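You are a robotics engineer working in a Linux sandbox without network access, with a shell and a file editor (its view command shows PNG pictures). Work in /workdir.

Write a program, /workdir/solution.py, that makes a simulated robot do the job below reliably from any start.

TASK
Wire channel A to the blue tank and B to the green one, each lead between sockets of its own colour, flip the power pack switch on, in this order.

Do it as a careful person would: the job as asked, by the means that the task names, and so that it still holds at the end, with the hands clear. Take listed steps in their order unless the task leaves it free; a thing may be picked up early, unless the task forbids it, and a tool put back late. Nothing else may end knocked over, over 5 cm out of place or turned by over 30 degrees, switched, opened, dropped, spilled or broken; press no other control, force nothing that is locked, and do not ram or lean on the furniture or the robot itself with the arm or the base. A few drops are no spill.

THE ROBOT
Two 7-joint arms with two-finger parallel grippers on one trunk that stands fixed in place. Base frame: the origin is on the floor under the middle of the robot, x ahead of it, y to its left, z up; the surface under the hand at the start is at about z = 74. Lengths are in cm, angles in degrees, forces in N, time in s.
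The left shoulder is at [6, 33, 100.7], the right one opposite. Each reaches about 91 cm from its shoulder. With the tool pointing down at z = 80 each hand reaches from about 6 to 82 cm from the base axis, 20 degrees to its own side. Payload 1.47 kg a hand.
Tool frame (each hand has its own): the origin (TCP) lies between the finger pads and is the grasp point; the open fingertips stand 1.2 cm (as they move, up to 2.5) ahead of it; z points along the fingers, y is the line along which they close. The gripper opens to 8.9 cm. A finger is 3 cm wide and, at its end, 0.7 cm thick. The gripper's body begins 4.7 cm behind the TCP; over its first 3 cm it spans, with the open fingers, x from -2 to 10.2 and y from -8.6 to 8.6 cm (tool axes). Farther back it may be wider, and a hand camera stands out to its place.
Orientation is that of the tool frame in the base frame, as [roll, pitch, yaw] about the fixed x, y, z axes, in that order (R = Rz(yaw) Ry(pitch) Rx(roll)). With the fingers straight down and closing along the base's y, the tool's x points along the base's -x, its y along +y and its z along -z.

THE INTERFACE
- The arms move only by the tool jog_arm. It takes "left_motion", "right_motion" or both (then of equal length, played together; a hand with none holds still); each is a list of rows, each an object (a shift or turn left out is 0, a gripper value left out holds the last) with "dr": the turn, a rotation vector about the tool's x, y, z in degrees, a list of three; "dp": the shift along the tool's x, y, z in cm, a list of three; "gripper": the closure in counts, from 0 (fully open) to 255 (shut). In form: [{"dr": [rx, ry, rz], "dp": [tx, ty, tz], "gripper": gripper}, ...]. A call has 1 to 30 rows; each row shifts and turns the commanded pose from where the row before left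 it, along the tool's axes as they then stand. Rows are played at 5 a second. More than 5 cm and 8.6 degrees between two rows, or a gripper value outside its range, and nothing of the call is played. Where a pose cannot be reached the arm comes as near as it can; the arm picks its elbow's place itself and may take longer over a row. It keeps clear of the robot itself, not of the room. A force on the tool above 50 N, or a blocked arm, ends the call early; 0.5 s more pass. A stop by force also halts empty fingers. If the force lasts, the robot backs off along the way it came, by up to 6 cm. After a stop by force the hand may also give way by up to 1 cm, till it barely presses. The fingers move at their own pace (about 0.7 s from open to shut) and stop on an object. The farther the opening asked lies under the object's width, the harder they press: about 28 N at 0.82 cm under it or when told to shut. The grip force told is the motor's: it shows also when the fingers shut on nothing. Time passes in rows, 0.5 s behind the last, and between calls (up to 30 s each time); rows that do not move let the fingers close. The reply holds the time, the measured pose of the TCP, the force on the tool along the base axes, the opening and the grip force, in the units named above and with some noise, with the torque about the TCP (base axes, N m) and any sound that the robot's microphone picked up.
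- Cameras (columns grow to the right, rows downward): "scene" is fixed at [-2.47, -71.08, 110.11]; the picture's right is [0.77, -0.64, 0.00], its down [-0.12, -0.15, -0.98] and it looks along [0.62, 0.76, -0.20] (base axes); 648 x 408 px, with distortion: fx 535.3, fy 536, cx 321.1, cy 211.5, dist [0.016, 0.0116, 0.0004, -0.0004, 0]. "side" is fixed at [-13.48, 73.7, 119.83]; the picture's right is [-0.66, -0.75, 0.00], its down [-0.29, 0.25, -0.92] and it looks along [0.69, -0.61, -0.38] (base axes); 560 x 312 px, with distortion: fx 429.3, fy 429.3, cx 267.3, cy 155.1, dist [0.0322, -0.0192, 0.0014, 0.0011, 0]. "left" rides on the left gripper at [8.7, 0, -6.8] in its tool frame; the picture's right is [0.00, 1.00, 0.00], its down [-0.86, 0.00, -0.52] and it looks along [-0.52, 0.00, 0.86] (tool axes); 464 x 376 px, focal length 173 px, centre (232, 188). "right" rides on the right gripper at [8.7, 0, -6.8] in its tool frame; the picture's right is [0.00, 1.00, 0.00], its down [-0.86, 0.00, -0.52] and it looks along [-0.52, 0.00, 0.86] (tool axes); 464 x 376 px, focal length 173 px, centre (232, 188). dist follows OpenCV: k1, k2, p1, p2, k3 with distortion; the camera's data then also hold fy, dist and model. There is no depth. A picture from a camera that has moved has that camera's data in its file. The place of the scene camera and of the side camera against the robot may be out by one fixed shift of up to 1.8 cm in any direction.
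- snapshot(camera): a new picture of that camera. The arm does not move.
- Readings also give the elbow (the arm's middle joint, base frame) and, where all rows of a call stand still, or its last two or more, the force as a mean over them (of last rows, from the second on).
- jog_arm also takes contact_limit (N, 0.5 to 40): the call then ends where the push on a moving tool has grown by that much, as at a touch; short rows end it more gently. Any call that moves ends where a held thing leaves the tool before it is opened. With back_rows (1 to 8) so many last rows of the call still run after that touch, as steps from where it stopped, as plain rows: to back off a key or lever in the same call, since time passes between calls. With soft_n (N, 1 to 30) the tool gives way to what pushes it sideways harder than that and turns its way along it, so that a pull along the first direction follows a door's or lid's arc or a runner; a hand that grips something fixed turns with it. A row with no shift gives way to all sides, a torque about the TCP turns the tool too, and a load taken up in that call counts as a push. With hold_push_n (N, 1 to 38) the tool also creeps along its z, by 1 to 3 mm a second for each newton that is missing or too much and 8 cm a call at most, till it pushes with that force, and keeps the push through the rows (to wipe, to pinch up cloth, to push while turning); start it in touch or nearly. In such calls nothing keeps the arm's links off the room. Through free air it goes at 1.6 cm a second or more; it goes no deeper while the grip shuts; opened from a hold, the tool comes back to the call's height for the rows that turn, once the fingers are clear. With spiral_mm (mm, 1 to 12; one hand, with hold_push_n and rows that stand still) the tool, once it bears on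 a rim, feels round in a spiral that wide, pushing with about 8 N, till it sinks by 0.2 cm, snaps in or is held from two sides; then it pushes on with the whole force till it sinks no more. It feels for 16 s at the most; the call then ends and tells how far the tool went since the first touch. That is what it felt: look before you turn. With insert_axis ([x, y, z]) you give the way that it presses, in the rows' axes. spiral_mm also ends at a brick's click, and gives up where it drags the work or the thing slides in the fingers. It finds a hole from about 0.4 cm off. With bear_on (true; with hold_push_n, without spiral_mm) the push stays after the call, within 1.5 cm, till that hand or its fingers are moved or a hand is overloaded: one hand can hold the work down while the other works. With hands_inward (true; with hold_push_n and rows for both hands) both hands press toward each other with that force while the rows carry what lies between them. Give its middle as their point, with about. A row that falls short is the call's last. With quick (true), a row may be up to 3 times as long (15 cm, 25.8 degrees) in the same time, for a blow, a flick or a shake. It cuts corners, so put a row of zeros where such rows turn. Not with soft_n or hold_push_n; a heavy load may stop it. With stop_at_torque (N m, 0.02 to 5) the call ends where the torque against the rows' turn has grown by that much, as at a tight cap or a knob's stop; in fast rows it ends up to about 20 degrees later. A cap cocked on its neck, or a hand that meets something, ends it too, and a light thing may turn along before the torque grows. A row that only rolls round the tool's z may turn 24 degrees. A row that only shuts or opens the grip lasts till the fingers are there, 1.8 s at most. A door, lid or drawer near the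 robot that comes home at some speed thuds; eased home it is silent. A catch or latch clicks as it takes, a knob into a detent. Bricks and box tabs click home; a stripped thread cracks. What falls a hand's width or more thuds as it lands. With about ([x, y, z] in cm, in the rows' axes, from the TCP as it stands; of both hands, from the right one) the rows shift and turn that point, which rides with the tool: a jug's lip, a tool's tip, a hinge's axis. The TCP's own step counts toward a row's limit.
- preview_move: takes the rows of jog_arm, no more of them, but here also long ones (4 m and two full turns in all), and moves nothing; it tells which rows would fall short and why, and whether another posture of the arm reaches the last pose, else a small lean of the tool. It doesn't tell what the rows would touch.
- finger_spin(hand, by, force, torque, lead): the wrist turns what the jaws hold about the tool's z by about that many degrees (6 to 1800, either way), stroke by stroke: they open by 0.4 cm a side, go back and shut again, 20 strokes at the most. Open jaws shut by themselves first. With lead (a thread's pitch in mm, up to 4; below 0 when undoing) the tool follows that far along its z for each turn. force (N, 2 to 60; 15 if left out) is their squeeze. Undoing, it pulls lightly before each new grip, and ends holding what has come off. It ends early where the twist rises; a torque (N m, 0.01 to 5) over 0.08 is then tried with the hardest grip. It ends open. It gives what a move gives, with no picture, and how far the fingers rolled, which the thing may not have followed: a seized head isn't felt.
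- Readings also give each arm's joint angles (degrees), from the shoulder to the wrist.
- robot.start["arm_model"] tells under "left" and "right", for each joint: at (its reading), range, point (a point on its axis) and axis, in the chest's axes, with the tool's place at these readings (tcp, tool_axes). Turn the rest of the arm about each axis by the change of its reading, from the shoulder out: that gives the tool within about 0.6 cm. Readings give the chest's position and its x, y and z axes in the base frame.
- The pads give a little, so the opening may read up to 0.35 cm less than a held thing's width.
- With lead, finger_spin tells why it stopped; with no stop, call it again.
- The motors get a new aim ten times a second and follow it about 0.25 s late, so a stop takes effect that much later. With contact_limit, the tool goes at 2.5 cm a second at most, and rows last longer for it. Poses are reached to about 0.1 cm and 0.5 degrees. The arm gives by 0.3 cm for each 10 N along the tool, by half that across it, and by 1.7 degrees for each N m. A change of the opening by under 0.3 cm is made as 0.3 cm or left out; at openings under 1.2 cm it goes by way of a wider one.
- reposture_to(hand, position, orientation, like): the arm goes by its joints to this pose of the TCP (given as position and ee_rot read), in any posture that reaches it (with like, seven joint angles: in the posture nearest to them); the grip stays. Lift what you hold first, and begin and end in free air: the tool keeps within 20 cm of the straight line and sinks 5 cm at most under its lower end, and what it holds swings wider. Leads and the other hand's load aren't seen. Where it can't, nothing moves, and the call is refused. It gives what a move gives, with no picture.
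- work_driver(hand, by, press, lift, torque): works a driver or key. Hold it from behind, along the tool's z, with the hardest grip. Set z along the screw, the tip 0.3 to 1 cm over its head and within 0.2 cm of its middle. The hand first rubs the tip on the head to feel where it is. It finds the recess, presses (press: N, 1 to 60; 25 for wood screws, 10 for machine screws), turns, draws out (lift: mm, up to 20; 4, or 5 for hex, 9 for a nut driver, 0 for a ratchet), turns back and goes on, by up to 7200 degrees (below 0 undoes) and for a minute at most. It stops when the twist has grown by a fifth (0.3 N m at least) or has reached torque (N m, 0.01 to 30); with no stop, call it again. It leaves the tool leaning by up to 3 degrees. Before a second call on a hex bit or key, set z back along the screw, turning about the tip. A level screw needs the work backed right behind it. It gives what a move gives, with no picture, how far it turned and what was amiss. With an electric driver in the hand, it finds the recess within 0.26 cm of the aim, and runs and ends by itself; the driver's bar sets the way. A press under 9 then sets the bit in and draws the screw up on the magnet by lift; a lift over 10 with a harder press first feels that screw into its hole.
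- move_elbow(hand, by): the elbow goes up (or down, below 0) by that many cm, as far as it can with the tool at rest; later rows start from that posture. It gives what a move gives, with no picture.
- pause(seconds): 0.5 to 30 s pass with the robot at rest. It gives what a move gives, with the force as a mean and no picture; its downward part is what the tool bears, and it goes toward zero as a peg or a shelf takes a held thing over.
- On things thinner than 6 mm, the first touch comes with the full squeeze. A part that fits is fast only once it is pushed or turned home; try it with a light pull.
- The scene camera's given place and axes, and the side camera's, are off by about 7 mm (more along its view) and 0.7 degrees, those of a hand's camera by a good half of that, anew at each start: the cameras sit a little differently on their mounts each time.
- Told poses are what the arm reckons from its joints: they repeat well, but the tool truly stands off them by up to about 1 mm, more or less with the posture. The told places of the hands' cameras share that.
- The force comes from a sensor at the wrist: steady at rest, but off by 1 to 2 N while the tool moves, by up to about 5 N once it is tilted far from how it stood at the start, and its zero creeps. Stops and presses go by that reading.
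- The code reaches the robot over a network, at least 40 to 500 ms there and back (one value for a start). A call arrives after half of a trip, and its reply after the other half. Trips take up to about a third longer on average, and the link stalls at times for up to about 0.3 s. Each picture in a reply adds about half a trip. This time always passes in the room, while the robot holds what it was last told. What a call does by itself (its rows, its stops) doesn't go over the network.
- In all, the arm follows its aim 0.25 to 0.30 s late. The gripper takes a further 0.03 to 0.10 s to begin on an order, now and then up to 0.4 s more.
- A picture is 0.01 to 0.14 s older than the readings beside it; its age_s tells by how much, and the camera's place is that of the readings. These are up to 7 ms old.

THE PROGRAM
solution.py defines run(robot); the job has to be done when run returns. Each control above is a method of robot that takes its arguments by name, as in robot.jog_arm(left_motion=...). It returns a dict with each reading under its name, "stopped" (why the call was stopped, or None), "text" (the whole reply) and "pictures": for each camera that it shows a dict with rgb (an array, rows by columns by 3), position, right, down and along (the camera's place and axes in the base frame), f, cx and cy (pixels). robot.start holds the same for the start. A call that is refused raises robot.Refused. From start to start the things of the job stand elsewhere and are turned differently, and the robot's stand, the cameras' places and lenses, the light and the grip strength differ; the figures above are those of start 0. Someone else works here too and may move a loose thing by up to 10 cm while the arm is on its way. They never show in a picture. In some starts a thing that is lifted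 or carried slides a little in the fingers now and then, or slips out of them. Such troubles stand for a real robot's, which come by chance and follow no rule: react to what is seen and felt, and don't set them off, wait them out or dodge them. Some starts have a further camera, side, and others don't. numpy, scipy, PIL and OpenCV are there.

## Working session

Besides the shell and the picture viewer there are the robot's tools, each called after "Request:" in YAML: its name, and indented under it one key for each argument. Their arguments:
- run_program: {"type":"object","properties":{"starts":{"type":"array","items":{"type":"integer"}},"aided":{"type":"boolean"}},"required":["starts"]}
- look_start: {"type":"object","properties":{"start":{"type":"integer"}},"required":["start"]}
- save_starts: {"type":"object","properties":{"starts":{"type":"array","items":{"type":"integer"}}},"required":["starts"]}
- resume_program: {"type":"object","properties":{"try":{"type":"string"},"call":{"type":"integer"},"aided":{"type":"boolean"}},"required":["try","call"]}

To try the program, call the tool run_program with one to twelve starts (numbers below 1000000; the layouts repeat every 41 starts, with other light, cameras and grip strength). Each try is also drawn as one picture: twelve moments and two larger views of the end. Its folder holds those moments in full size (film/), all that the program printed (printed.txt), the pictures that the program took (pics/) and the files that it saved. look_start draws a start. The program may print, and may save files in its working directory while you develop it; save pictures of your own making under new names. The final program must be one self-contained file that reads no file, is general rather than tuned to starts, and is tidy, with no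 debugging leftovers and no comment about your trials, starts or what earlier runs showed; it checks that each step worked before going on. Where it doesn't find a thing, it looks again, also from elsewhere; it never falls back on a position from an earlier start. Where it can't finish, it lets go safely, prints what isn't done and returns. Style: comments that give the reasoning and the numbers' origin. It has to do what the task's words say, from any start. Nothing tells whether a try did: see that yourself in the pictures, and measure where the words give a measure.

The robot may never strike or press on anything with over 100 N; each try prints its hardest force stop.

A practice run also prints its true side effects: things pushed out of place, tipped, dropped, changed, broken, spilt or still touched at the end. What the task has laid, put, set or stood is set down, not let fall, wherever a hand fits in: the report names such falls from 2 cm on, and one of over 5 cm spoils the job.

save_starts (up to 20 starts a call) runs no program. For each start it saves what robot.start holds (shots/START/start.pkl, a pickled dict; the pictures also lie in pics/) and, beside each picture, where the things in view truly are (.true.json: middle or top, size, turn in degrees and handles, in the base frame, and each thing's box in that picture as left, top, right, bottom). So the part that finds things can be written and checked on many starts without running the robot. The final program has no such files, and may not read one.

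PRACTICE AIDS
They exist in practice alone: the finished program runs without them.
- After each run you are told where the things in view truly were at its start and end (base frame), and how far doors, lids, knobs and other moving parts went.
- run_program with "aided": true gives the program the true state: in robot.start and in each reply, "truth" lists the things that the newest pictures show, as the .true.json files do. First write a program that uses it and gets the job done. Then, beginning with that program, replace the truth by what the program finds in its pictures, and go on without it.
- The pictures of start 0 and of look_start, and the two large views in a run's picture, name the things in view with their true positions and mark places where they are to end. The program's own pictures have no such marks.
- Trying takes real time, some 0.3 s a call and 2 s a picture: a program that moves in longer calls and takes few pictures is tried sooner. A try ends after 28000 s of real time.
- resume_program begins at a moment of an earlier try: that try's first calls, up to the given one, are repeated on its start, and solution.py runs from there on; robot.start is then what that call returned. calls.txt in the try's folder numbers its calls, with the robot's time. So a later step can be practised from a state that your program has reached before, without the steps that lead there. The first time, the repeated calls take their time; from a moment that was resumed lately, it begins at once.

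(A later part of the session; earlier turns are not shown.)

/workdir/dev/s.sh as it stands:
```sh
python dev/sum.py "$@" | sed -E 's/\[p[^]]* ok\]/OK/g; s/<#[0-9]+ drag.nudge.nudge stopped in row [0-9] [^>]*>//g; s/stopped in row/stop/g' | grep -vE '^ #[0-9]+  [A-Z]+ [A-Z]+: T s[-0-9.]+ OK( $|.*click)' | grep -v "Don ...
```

Request:
run_program:
  starts: [32,114,98,70,42,43]

```text
start 32: the program crashed; ended at 176 s after 107 calls; force stops 0; side effects: none; picture: runs/052_start32/film.png
truly, at the start (base frame, cm): red lead middle [39.5, 28.0, 74.2]; red plug middle [35.8, 12.6, 74.6], turned 87.0 degrees; red plug middle [40.8, 12.2, 74.6], turned 89.0 degrees; black lead middle [50.1, 13.1, 74.2]; black plug middle [42.9, -1.1, 74.6], turned 76.0 degrees; black plug middle [47.7, -2.6, 74.6], turned 70.0 degrees; black lead middle [25.1, -20.1, 71.9]; black plug middle [31.4, -6.1, 74.6], turned -120.0 degrees; black plug middle [35.5, -8.9, 74.6], turned -97.0 degrees; red lead middle [48.8, -35.5, 74.2]; red plug middle [42.5, -20.9, 74.6], turned 107.0 degrees; red plug middle [47.3, -19.7, 74.6], turned 99.0 degrees; power pack switch middle [57.0, -5.7, 83.4], turned to -12.0 degrees (shut -12.0, open 12.0); blue blotting tank middle [67.4, 19.1, 79.3], turned -64.0 degrees; power pack middle [63.6, -6.2, 78.6], turned -95.0 degrees
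truly, at the end (base frame, cm): red lead middle [47.2, 11.6, 75.2]; red plug middle [63.4, 10.5, 78.8], turned 115.0 degrees; red plug middle [50.7, 1.8, 74.6], turned 24.0 degrees; black lead middle [43.4, 13.4, 75.3]; black plug middle [58.3, 21.4, 78.8], turned 145.0 degrees; black plug middle [42.1, -5.4, 74.6], turned 132.0 degrees; black lead middle [25.1, -20.1, 71.9]; black plug middle [31.4, -6.1, 74.6], turned -120.0 degrees; black plug middle [35.5, -8.9, 74.6], turned -97.0 degrees; red lead middle [48.8, -35.5, 74.2]; red plug middle [42.5, -20.9, 74.6], turned 107.0 degrees; red plug middle [47.3, -19.7, 74.6], turned 99.0 degrees; power pack switch middle [57.0, -5.7, 83.4], turned to -12.0 degrees (shut -12.0, open 12.0); power pack middle [63.6, -6.2, 78.6], turned -95.0 degrees; blue blotting tank middle [67.5, 19.1, 79.3], turned -64.0 degrees; green blotting tank middle [57.6, -32.8, 79.3], turned -95.0 degrees
truly, parts that move: power pack switch turns from -12 (shut) to 12 (open) degrees: -12 at the start, -12 to -12 on the way, -12 at the end
Done: finding the things
Traceback (most recent call last):
  File "solution.py", line 1727, in run
    try: _run(SPY)
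         ~~~~^^^^^
  File "solution.py", line 1697, in run
    steps[0][1]()
    ~~~~~~~~~~~^^
  File "solution.py", line 1692, in <lambda>
    ("wiring channel A to the blue tank", lambda: job.wire("A", blue)),
                                                  ~~~~~~~~^^^^^^^^^^^
  File "solution.py", line 1647, in wire
    self.fill(hand, *rest[0])
    ~~~~~~~~~^^^^^^^^^^^^^^^^
  File "solution.py", line 1743, in g
    r=f(*a,**k);dbg('==',name,'' if pre else _sh(a),'->',_sh(r));return r
  File "solution.py", line 1621, in fill
    grip = self.take(hand, plug, square=awkward % 3 == 2)
  File "solution.py", line 1743, in g
    r=f(*a,**k);dbg('==',name,'' if pre else _sh(a),'->',_sh(r));return r
  File "solution.py", line 1448, in take
    self.dislodge(hand, plug)
    ~~~~~~~~~~~~~^^^^^^^^^^^^
  File "solution.py", line 1480, in dislodge
    self.drag(hand, pose, self.bench.way_out(plug, pose, towed=False))
    ~~~~~~~~~^^^^^^^^^^^^^^^^^^^^^^^^^^^^^^^^^^^^^^^^^^^^^^^^^^^^^^^^^
  File "solution.py", line 1743, in g
    r=f(*a,**k);dbg('==',name,'' if pre else _sh(a),'->',_sh(r));return r
TypeError: Job.drag() takes 3 positional arguments but 4 were given

start 114: the program ran to its end; ended at 608 s after 382 calls; force stops 0; side effects: none; picture: runs/052_start114/film.png
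truly, at the start (base frame, cm): red lead middle [39.5, 28.0, 74.2]; red plug middle [35.8, 12.6, 74.6], turned 87.0 degrees; red plug middle [40.8, 12.2, 74.6], turned 89.0 degrees; black lead middle [50.1, 13.1, 74.2]; black plug middle [42.9, -1.1, 74.6], turned 76.0 degrees; black plug middle [47.7, -2.6, 74.6], turned 70.0 degrees; black lead middle [25.1, -20.1, 71.9]; black plug middle [31.4, -6.1, 74.6], turned -121.0 degrees; black plug middle [35.5, -8.9, 74.6], turned -97.0 degrees; red lead middle [48.8, -35.5, 74.2]; red plug middle [42.5, -20.9, 74.6], turned 107.0 degrees; red plug middle [47.3, -19.7, 74.6], turned 99.0 degrees; power pack switch middle [57.0, -5.7, 83.4], turned to -12.0 degrees (shut -12.0, open 12.0); green blotting tank middle [57.6, -32.8, 79.3], turned -95.0 degrees; power pack middle [63.6, -6.2, 78.6], turned -95.0 degrees
truly, at the end (base frame, cm): red lead middle [46.6, 8.5, 76.2]; red plug middle [63.5, 10.5, 78.8], turned 116.0 degrees; red plug middle [53.7, -2.5, 78.8], turned 101.0 degrees; black lead middle [43.8, 13.2, 76.0]; black plug middle [58.3, 21.4, 78.8], turned 136.0 degrees; black plug middle [54.1, 1.7, 78.8], turned 121.0 degrees; black lead middle [38.6, -16.0, 76.1]; black plug middle [50.9, -26.2, 78.8], turned 20.0 degrees; black plug middle [53.3, -8.3, 78.8], turned 62.0 degrees; red lead middle [48.4, -31.8, 75.7]; red plug middle [49.9, -38.2, 78.8], turned 74.0 degrees; red plug middle [52.9, -12.5, 78.8], turned 75.0 degrees; power pack switch middle [57.1, -5.7, 83.4], turned to 12.0 degrees (shut -12.0, open 12.0); green blotting tank middle [57.6, -32.8, 79.3], turned -95.0 degrees
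truly, parts that move: power pack switch turns from -12 (shut) to 12 (open) degrees: -12 at the start, -12 to 12 on the way, 12 at the end
Done: finding the things
Done: wiring channel A to the blue tank
Done: wiring channel B to the green tank
Done: switching the power pack on

start 98: the program crashed; ended at 139 s after 93 calls; force stops 0; side effects: none; picture: runs/052_start98/film.png
truly, at the start (base frame, cm): red lead middle [41.6, 12.9, 74.2]; red plug middle [36.5, -2.7, 74.6], turned 71.0 degrees; red plug middle [41.8, -2.5, 74.6], turned 87.0 degrees; black lead middle [48.6, 15.7, 74.3]; black plug middle [46.1, 0.7, 74.6], turned 46.0 degrees; black plug middle [50.9, -0.6, 74.6], turned 69.0 degrees; black lead middle [42.9, -37.7, 74.3]; black plug middle [35.1, -23.9, 74.6], turned -66.0 degrees; black plug middle [40.1, -22.0, 74.6], turned 128.0 degrees; red lead middle [41.6, -27.5, 74.3]; red plug middle [39.1, -12.2, 74.6], turned 32.0 degrees; red plug middle [42.4, -11.8, 74.6], turned 69.0 degrees; power pack switch middle [57.6, -4.5, 83.4], turned to -12.0 degrees (shut -12.0, open 12.0); blue blotting tank middle [56.7, 22.4, 79.3], turned -90.0 degrees
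truly, at the end (base frame, cm): red lead middle [41.9, 17.6, 75.1]; red plug middle [49.5, 16.3, 78.8], turned 130.0 degrees; red plug middle [41.9, -1.7, 74.6], turned 85.0 degrees; black lead middle [48.0, 23.1, 75.0]; black plug middle [49.5, 28.3, 78.8], turned 115.0 degrees; black plug middle [50.9, -0.6, 74.6], turned 58.0 degrees; black lead middle [42.9, -37.7, 74.3]; black plug middle [35.1, -23.9, 74.6], turned -66.0 degrees; black plug middle [40.1, -22.0, 74.6], turned 128.0 degrees; red lead middle [41.6, -27.5, 74.3]; red plug middle [39.1, -12.2, 74.6], turned 32.0 degrees; red plug middle [42.4, -11.8, 74.6], turned 69.0 degrees; power pack switch middle [57.6, -4.5, 83.4], turned to -12.0 degrees (shut -12.0, open 12.0); power pack middle [64.3, -4.5, 78.6], turned -89.0 degrees; blue blotting tank middle [56.7, 22.4, 79.3], turned -90.0 degrees; green blotting tank middle [64.3, -29.3, 79.3], turned -77.0 degrees
truly, parts that move: power pack switch turns from -12 (shut) to 12 (open) degrees: -12 at the start, -12 to -12 on the way, -12 at the end
Done: finding the things
Traceback (most recent call last):
  File "solution.py", line 1727, in run
    try: _run(SPY)
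         ~~~~^^^^^
  File "solution.py", line 1697, in run
    steps[0][1]()
    ~~~~~~~~~~~^^
  File "solution.py", line 1692, in <lambda>
    ("wiring channel A to the blue tank", lambda: job.wire("A", blue)),
                                                  ~~~~~~~~^^^^^^^^^^^
  File "solution.py", line 1647, in wire
    self.fill(hand, *rest[0])
    ~~~~~~~~~^^^^^^^^^^^^^^^^
  File "solution.py", line 1743, in g
    r=f(*a,**k);dbg('==',name,'' if pre else _sh(a),'->',_sh(r));return r
  File "solution.py", line 1621, in fill
    grip = self.take(hand, plug, square=awkward % 3 == 2)
  File "solution.py", line 1743, in g
    r=f(*a,**k);dbg('==',name,'' if pre else _sh(a),'->',_sh(r));return r
  File "solution.py", line 1448, in take
    self.dislodge(hand, plug)
    ~~~~~~~~~~~~~^^^^^^^^^^^^
  File "solution.py", line 1480, in dislodge
    self.drag(hand, pose, self.bench.way_out(plug, pose, towed=False))
    ~~~~~~~~~^^^^^^^^^^^^^^^^^^^^^^^^^^^^^^^^^^^^^^^^^^^^^^^^^^^^^^^^^
  File "solution.py", line 1743, in g
    r=f(*a,**k);dbg('==',name,'' if pre else _sh(a),'->',_sh(r));return r
TypeError: Job.drag() takes 3 positional arguments but 4 were given

start 70: the program ran to its end; ended at 758 s after 401 calls; force stops 0; side effects: none; picture: runs/052_start70/film.png
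truly, at the start (base frame, cm): red lead middle [45.2, 13.5, 74.2]; red plug middle [46.8, -0.4, 74.6], turned 79.0 degrees; red plug middle [51.7, -1.2, 74.6], turned 90.0 degrees; black lead middle [49.0, 27.5, 74.2]; black plug middle [48.4, 11.7, 74.6], turned 92.0 degrees; black plug middle [53.3, 12.3, 74.6], turned 95.0 degrees; black lead middle [31.3, -26.9, 73.0]; black plug middle [38.5, -13.0, 74.6], turned -68.0 degrees; black plug middle [42.5, -16.0, 74.6], turned 30.0 degrees; red lead middle [62.7, -26.2, 74.2]; red plug middle [51.6, -14.9, 74.6], turned 131.0 degrees; red plug middle [55.7, -12.0, 74.6], turned 121.0 degrees; power pack switch middle [69.2, -0.3, 83.4], turned to -12.0 degrees (shut -12.0, open 12.0); blue blotting tank middle [67.2, 23.8, 79.3], turned -81.0 degrees
truly, at the end (base frame, cm): red lead middle [49.7, 9.3, 75.9]; red plug middle [61.0, 16.8, 78.8], turned 149.0 degrees; red plug middle [65.8, 2.9, 78.8], turned 159.0 degrees; black lead middle [50.2, 15.1, 76.3]; black plug middle [59.2, 28.7, 78.8], turned 157.0 degrees; black plug middle [66.1, 7.0, 78.8], turned 147.0 degrees; black lead middle [50.4, -9.7, 76.1]; black plug middle [62.2, -20.7, 78.8], turned 5.0 degrees; black plug middle [65.5, -3.0, 78.8], turned 80.0 degrees; red lead middle [59.2, -23.8, 75.5]; red plug middle [58.6, -32.2, 78.8], turned -107.0 degrees; red plug middle [65.3, -7.1, 78.8], turned 72.0 degrees; power pack switch middle [69.3, -0.3, 83.4], turned to 12.0 degrees (shut -12.0, open 12.0); green blotting tank middle [67.3, -28.7, 79.3], turned -108.0 degrees; blue blotting tank middle [67.2, 23.8, 79.3], turned -81.0 degrees
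truly, parts that move: power pack switch turns from -12 (shut) to 12 (open) degrees: -12 at the start, -12 to 12 on the way, 12 at the end
Done: finding the things
Done: wiring channel A to the blue tank
Done: wiring channel B to the green tank
Done: switching the power pack on

start 42: the program crashed; ended at 560 s after 316 calls; force stops 0; side effects: none; picture: runs/052_start42/film.png
truly, at the start (base frame, cm): red lead middle [47.1, 15.5, 74.2]; red plug middle [40.3, 1.2, 74.6], turned 74.0 degrees; red plug middle [45.1, -0.3, 74.6], turned 88.0 degrees; black lead middle [54.4, 27.0, 74.3]; black plug middle [45.3, 14.0, 74.6], turned -114.0 degrees; black plug middle [49.9, 11.8, 74.6], turned 62.0 degrees; black lead middle [30.4, -35.3, 74.2]; black plug middle [32.4, -19.5, 74.6], turned 54.0 degrees; black plug middle [37.2, -20.9, 74.6], turned 68.0 degrees; red lead middle [44.9, -32.2, 74.2]; red plug middle [46.7, -16.4, 74.6], turned 79.0 degrees; red plug middle [51.6, -17.8, 74.6], turned 74.0 degrees; power pack switch middle [58.5, -0.2, 83.4], turned to -12.0 degrees (shut -12.0, open 12.0)
truly, at the end (base frame, cm): red lead middle [45.4, 13.8, 76.2]; red plug middle [61.5, 18.9, 78.8], turned -159.0 degrees; red plug middle [54.7, 2.3, 78.8], turned 127.0 degrees; black lead middle [45.3, 19.6, 76.1]; black plug middle [60.3, 30.8, 78.8], turned -172.0 degrees; black plug middle [54.2, 6.5, 78.8], turned -166.0 degrees; black lead middle [46.6, -12.8, 75.2]; black plug middle [63.6, -19.1, 78.8], turned -57.0 degrees; black plug middle [53.7, -24.6, 74.6], turned 51.0 degrees; red lead middle [45.1, -33.8, 75.1]; red plug middle [57.4, -29.3, 78.8], turned 29.0 degrees; red plug middle [42.6, -19.8, 74.6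], turned -105.0 degrees; power pack switch middle [58.5, -0.2, 83.4], turned to -12.0 degrees (shut -12.0, open 12.0); green blotting tank middle [66.7, -27.9, 79.3], turned -121.0 degrees; power pack middle [65.1, 0.6, 78.6], turned -84.0 degrees; blue blotting tank middle [68.1, 25.6, 79.3], turned -84.0 degrees
truly, parts that move: power pack switch turns from -12 (shut) to 12 (open) degrees: -12 at the start, -12 to -12 on the way, -12 at the end
Done: finding the things
Done: wiring channel A to the blue tank
Traceback (most recent call last):
  File "solution.py", line 1727, in run
    try: _run(SPY)
         ~~~~^^^^^
  File "solution.py", line 1697, in run
    steps[0][1]()
    ~~~~~~~~~~~^^
  File "solution.py", line 1693, in <lambda>
    ("wiring channel B to the green tank", lambda: job.wire("B", green)),
                                                   ~~~~~~~~^^^^^^^^^^^^
  File "solution.py", line 1647, in wire
    self.fill(hand, *rest[0])
    ~~~~~~~~~^^^^^^^^^^^^^^^^
  File "solution.py", line 1743, in g
    r=f(*a,**k);dbg('==',name,'' if pre else _sh(a),'->',_sh(r));return r
  File "solution.py", line 1621, in fill
    grip = self.take(hand, plug, square=awkward % 3 == 2)
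  File "solution.py", line 1743, in g
    r=f(*a,**k);dbg('==',name,'' if pre else _sh(a),'->',_sh(r));return r
  File "solution.py", line 1448, in take
    self.dislodge(hand, plug)
    ~~~~~~~~~~~~~^^^^^^^^^^^^
  File "solution.py", line 1480, in dislodge
    self.drag(hand, pose, self.bench.way_out(plug, pose, towed=False))
    ~~~~~~~~~^^^^^^^^^^^^^^^^^^^^^^^^^^^^^^^^^^^^^^^^^^^^^^^^^^^^^^^^^
  File "solution.py", line 1743, in g
    r=f(*a,**k);dbg('==',name,'' if pre else _sh(a),'->',_sh(r));return r
TypeError: Job.drag() takes 3 positional arguments but 4 were given

start 43: the program ran to its end; ended at 535 s after 347 calls; force stops 0; side effects: none; picture: runs/052_start43/film.png
truly, at the start (base frame, cm): red lead middle [46.2, 42.3, 74.2]; red plug middle [34.6, 31.5, 74.6], turned 51.0 degrees; red plug middle [38.6, 28.4, 74.6], turned 63.0 degrees; black lead middle [33.5, 32.8, 74.4]; black plug middle [40.1, 18.6, 74.6], turned 137.0 degrees; black plug middle [44.1, 21.6, 74.6], turned -155.0 degrees; black lead middle [29.5, -18.4, 74.3]; black plug middle [29.0, -2.7, 74.6], turned -99.0 degrees; black plug middle [33.6, -3.0, 74.6], turned -103.0 degrees; red lead middle [31.6, -7.4, 74.3]; red plug middle [38.6, 6.6, 74.6], turned 3.0 degrees; red plug middle [42.8, 4.1, 74.6], turned 15.0 degrees; power pack switch middle [60.3, 10.9, 83.4], turned to -12.0 degrees (shut -12.0, open 12.0); blue blotting tank middle [63.5, 35.5, 79.3], turned -91.0 degrees
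truly, at the end (base frame, cm): red lead middle [42.5, 21.5, 76.0]; red plug middle [56.1, 29.6, 78.8], turned 140.0 degrees; red plug middle [56.5, 13.4, 78.8], turned 140.0 degrees; black lead middle [44.9, 29.6, 76.3]; black plug middle [56.4, 41.6, 78.8], turned 174.0 degrees; black plug middle [56.1, 17.5, 78.8], turned 112.0 degrees; black lead middle [46.2, -4.5, 76.2]; black plug middle [60.7, -9.4, 78.8], turned -11.0 degrees; black plug middle [57.2, 7.6, 78.8], turned 88.0 degrees; red lead middle [46.0, -8.3, 76.1]; red plug middle [58.6, -21.2, 78.8], turned 50.0 degrees; red plug middle [57.7, 3.4, 78.8], turned 77.0 degrees; power pack switch middle [60.5, 10.9, 83.4], turned to 12.0 degrees (shut -12.0, open 12.0); blue blotting tank middle [63.5, 35.5, 79.3], turned -91.0 degrees
truly, parts that move: power pack switch turns from -12 (shut) to 12 (open) degrees: -12 at the start, -12 to 12 on the way, 12 at the end
Done: finding the things
Done: wiring channel A to the blue tank
Done: wiring channel B to the green tank
Done: switching the power pack on
```

```bash
cd /workdir; sh dev/s.sh 052
```

```text
052_start114 t 608/1044 
 #87  t(l-0,t0,z74.5) set_down#101 A BLACK: t(l10,t-0,z74.5) set_down#118 T s0.04 OK 
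 #273  B RED: t(l-0,t0,z74.1) set_down#284 T s0.06 OK 
052_start32 t 176/289 
 #49  BLUE RED: T s-0.04 [p6 r5 t8.9 d1.55 F18,3,8 M2,-1] 
 #86  T set_down#97 A RED: drag#106 or: Job.drag() takes 3 positional arguments but 4 were given
   TypeError: Job.drag() takes 3 positional arguments but 4 were given
052_start42 t 559/951 
 #12  BLUE BLACK: t(l0,t-0,z74.2) set_down#23 T s-0.06 OK 
 #103  A BLACK: t(l-0,t0,z74.2) set_down#114 T s-0.04 OK 
 #199  GREEN RED: T s0.04 wedge wedge wedge OK 
 #279  B RED: t(l-0,t10,z74.8) set_down#290 <#292 set_down/carry stop 5 (righ> t(l-0,t-0,z74.1) set_down#306 drag#315 or: Job.drag() takes 3 positional arguments but 4 were given
   TypeError: Job.drag() takes 3 positional arguments but 4 were given
052_start43 t 535/1012 
 #276  B BLACK: t(l0,t0,z74.1) set_down#287 T s0.04 OK 2.78 11.15 84.17  6.31 -0.18 25.4 ] F [ 0.4 -0.7  5.8] click
052_start70 t 758/1168 
 #12  BLUE BLACK: t(l-0,t-0,z74.2) set_down#23 T s-0.02 OK 
 #72  T set_down#83 BLUE RED: T s0.04 OK 
 #275  B RED: t(l-0,t0,z74.2) set_down#286 T s-0.06 OK 
 #328  B BLACK: t(l-10,t10,z74.7) set_down#339 T s-0.04 OK 1.78 -0.45 84.23 -3.6  -0.   25.1 ] F [ 0.4 -0.5  6.4] click
052_start98 t 139/240 
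 #89  A BLACK: drag#92 or: Job.drag() takes 3 positional arguments but 4 were given
   TypeError: Job.drag() takes 3 positional arguments but 4 were given
```

```bash
cd /workdir && ls src dev && cat dev/wrap.py && cat dev/mk.sh && cat dev/s.sh
```

```text
dev:
along.py
ba.py
base.py
bias.py
cal9.pkl
det.py
det2.py
drag.py
e1.py
e10.py
e2.py
e3.py
e4.py
e5.py
e6.py
e7.py
e8.py
e9.py
ed.py
faults.py
fence.py
final_a.py
inner.py
inner2.py
lib.py
m1.py
m2.py
m3.py
m4.py
m5.py
mk.sh
order.py
partial.py
pics.py
raw.py
s.sh
seg.py
sheet.py
show.py
stats.py
sum.py
t.py
t_cases.py
t_plugs.py
tops.py
tr.py
vee.py
ways.py
wrap.py
x24.py
x_drag.py
xedge.py
xtow.py

src:
00_head.py
10_geom.py
20_view.py
30_plugs.py
40_hand.py
50_bench.py
55_insert.py
60_job.py

# ---- dev wrapper
import pickle as _pk, time as _tm, traceback as _tb, builtins as _bi
np.set_printoptions(precision=2,suppress=True,linewidth=220)
def dbg(*a):
    with open('dbg.txt','a') as f: _bi.print(*a,file=f)
class _Spy:
    def __init__(s,r): s._r=r; s.start=r.start; s.Refused=r.Refused; s.log=[]; s.last=dict(r.start); s.n=0; s.t0=_tm.time()
    def __getattr__(s,name):
        def f(**k):
            L=getattr(s._r,name)(**k); s.n+=1
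            who='/'.join(x.name for x in _tb.extract_stack()[-6:-1] if x.name not in('play','look','run','_run','<listcomp>','<module>','main','g'))
            if name=='snapshot':
                c=k['camera'];d={a:v for a,v in s.last.items() if a not in('pictures','text','arm_model')}
                d.update({a:v for a,v in L.items() if a!='pictures'});d['pic']=L['pictures'][c];d['cam']=c;d['tag']=who.split('/')[-1]
                s.log.append(d);dbg('#%d'%s.n,'SNAP',len(s.log)-1,c,who)
            elif name!='preview_move':
                s.last.update(L);h=k.get('hand') or ('left' if 'left_motion' in k else 'right')
                if not (who.split('/')[-1] in('nudge','step') and not L['stopped']): dbg('#%d'%s.n,'t%.0f/%.0f'%(L['time_s'],_tm.time()-s.t0),name[:3],h[0],who,L[h+'_position'],L[h+'_ee_rot'],'F',L[h+'_contact_force'],'op',L[h+'_opening'],np.round(L[h+'_joint angles']).astype(int),L['stopped'] or '',L.get('heard',''))
            return L
        return f
_run=run
def run(robot):
    global SPY
    SPY=_Spy(robot)
    try: _run(SPY)
    except Exception: dbg(_tb.format_exc()); raise
    finally: _pk.dump(SPY.log,open('log.pkl','wb'))
def _sh(x):
    if isinstance(x,Plug): return f'<{x.colour} {x.centre[:2].round(2)} {x.yaw:.0f}>'
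    if isinstance(x,Socket): return f'<{x.name} {x.colour} {x.case.place}>'
    if isinstance(x,Case): return f'<{x.name} {x.place}>'
    if isinstance(x,Grip): return f'<grip {x.pose} {x.opening} {x.square} {x.centre}>'
    if isinstance(x,(list,tuple)): return '['+' '.join(filter(None,map(_sh,x)))+']'
    if isinstance(x,(float,np.floating)): return '%.2f'%x
    if x is None or isinstance(x,(bool,np.bool_,str,int,np.ndarray)): return str(x)
    return ''
def _trace(owner,name,pre=False):
    f=globals()[name] if owner is None else getattr(owner,name)
    def g(*a,**k):
        if pre: dbg('>>',name,_sh(a))
        r=f(*a,**k);dbg('==',name,'' if pre else _sh(a),'->',_sh(r));return r
    if owner is None: globals()[name]=g
    else: setattr(owner,name,g)
if 'Job' in globals():
    for _n in('take','set_down','drag','tow','find_case_again','fill','make_way'):_trace(Job,_n,True)
    for _o,_n in((None,'is_seated'),(Bench,'observe'),(Bench,'plan_grip'),(Bench,'plan_drag'),(Bench,'plan_tow'),(Bench,'way_out'),(Bench,'would_fence_in'),(Bench,'free_spot'),(Bench,'plan_approach'),(Bench,'plan_route'),(Bench,'find_cases'),(None,'align'),(None,'slide_in_hand'),(Bench,'plan_order'),(None,'pair_up'),(None,'find_edge')):_trace(_o,_n)
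    _trace(Insertion,'run',True);_trace(Insertion,'draw_out')
    _nudge=Hand.nudge
    def nudge(s,shift,*a,**k):
        r=_nudge(s,shift,*a,**k);dbg('  .%d'%SPY.n,s.pose(),'F',s.read('contact_force'),s.readings['heard']);return r
    Hand.nudge=nudge
    _step=Insertion.step
    def step(s,inward,turn=(0,0),bear=0.):
        _step(s,inward,turn,bear);dbg('  .%d'%SPY.n,_tb.sys._getframe(1).f_code.co_name,'pin',s.pin,'F',s.load.round(1),'M',s.twist.round(0),s.hand.pose()[3:].round(1),'g',s.hand.read('grip_force'),'in %.2f'%inward,np.round(turn,1),s.hand.readings['heard'])
    Insertion.step=step
    _look=Hand.look
    def look(s):
        v=_look(s)
        if s.holds():
            for t in SPY.log[-1].get('truth') or []:
                if 'plug' in t['name'] and np.linalg.norm(t['centre']-s.pose()[:3])<3: dbg('   true in hand',(t['centre']-.35*ahead(s.pose()[3])-v.tcp)@v.axes,t['tilt'])
        return v
    Hand.look=look
cd /workdir; cat src/*.py > solution.py; [ "$1" = final ] || cat dev/wrap.py >> solution.py; python -m py_compile solution.py; wc -l solution.py
python dev/sum.py "$@" | sed -E 's/\[p[^]]* ok\]/OK/g; s/<#[0-9]+ drag.nudge.nudge stopped in row [0-9] [^>]*>//g; s/stopped in row/stop/g' | grep -vE '^ #[0-9]+  [A-Z]+ [A-Z]+: T s[-0-9.]+ OK( $|.*click)' | grep -v "Done: switching" | cut -c1-520
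```

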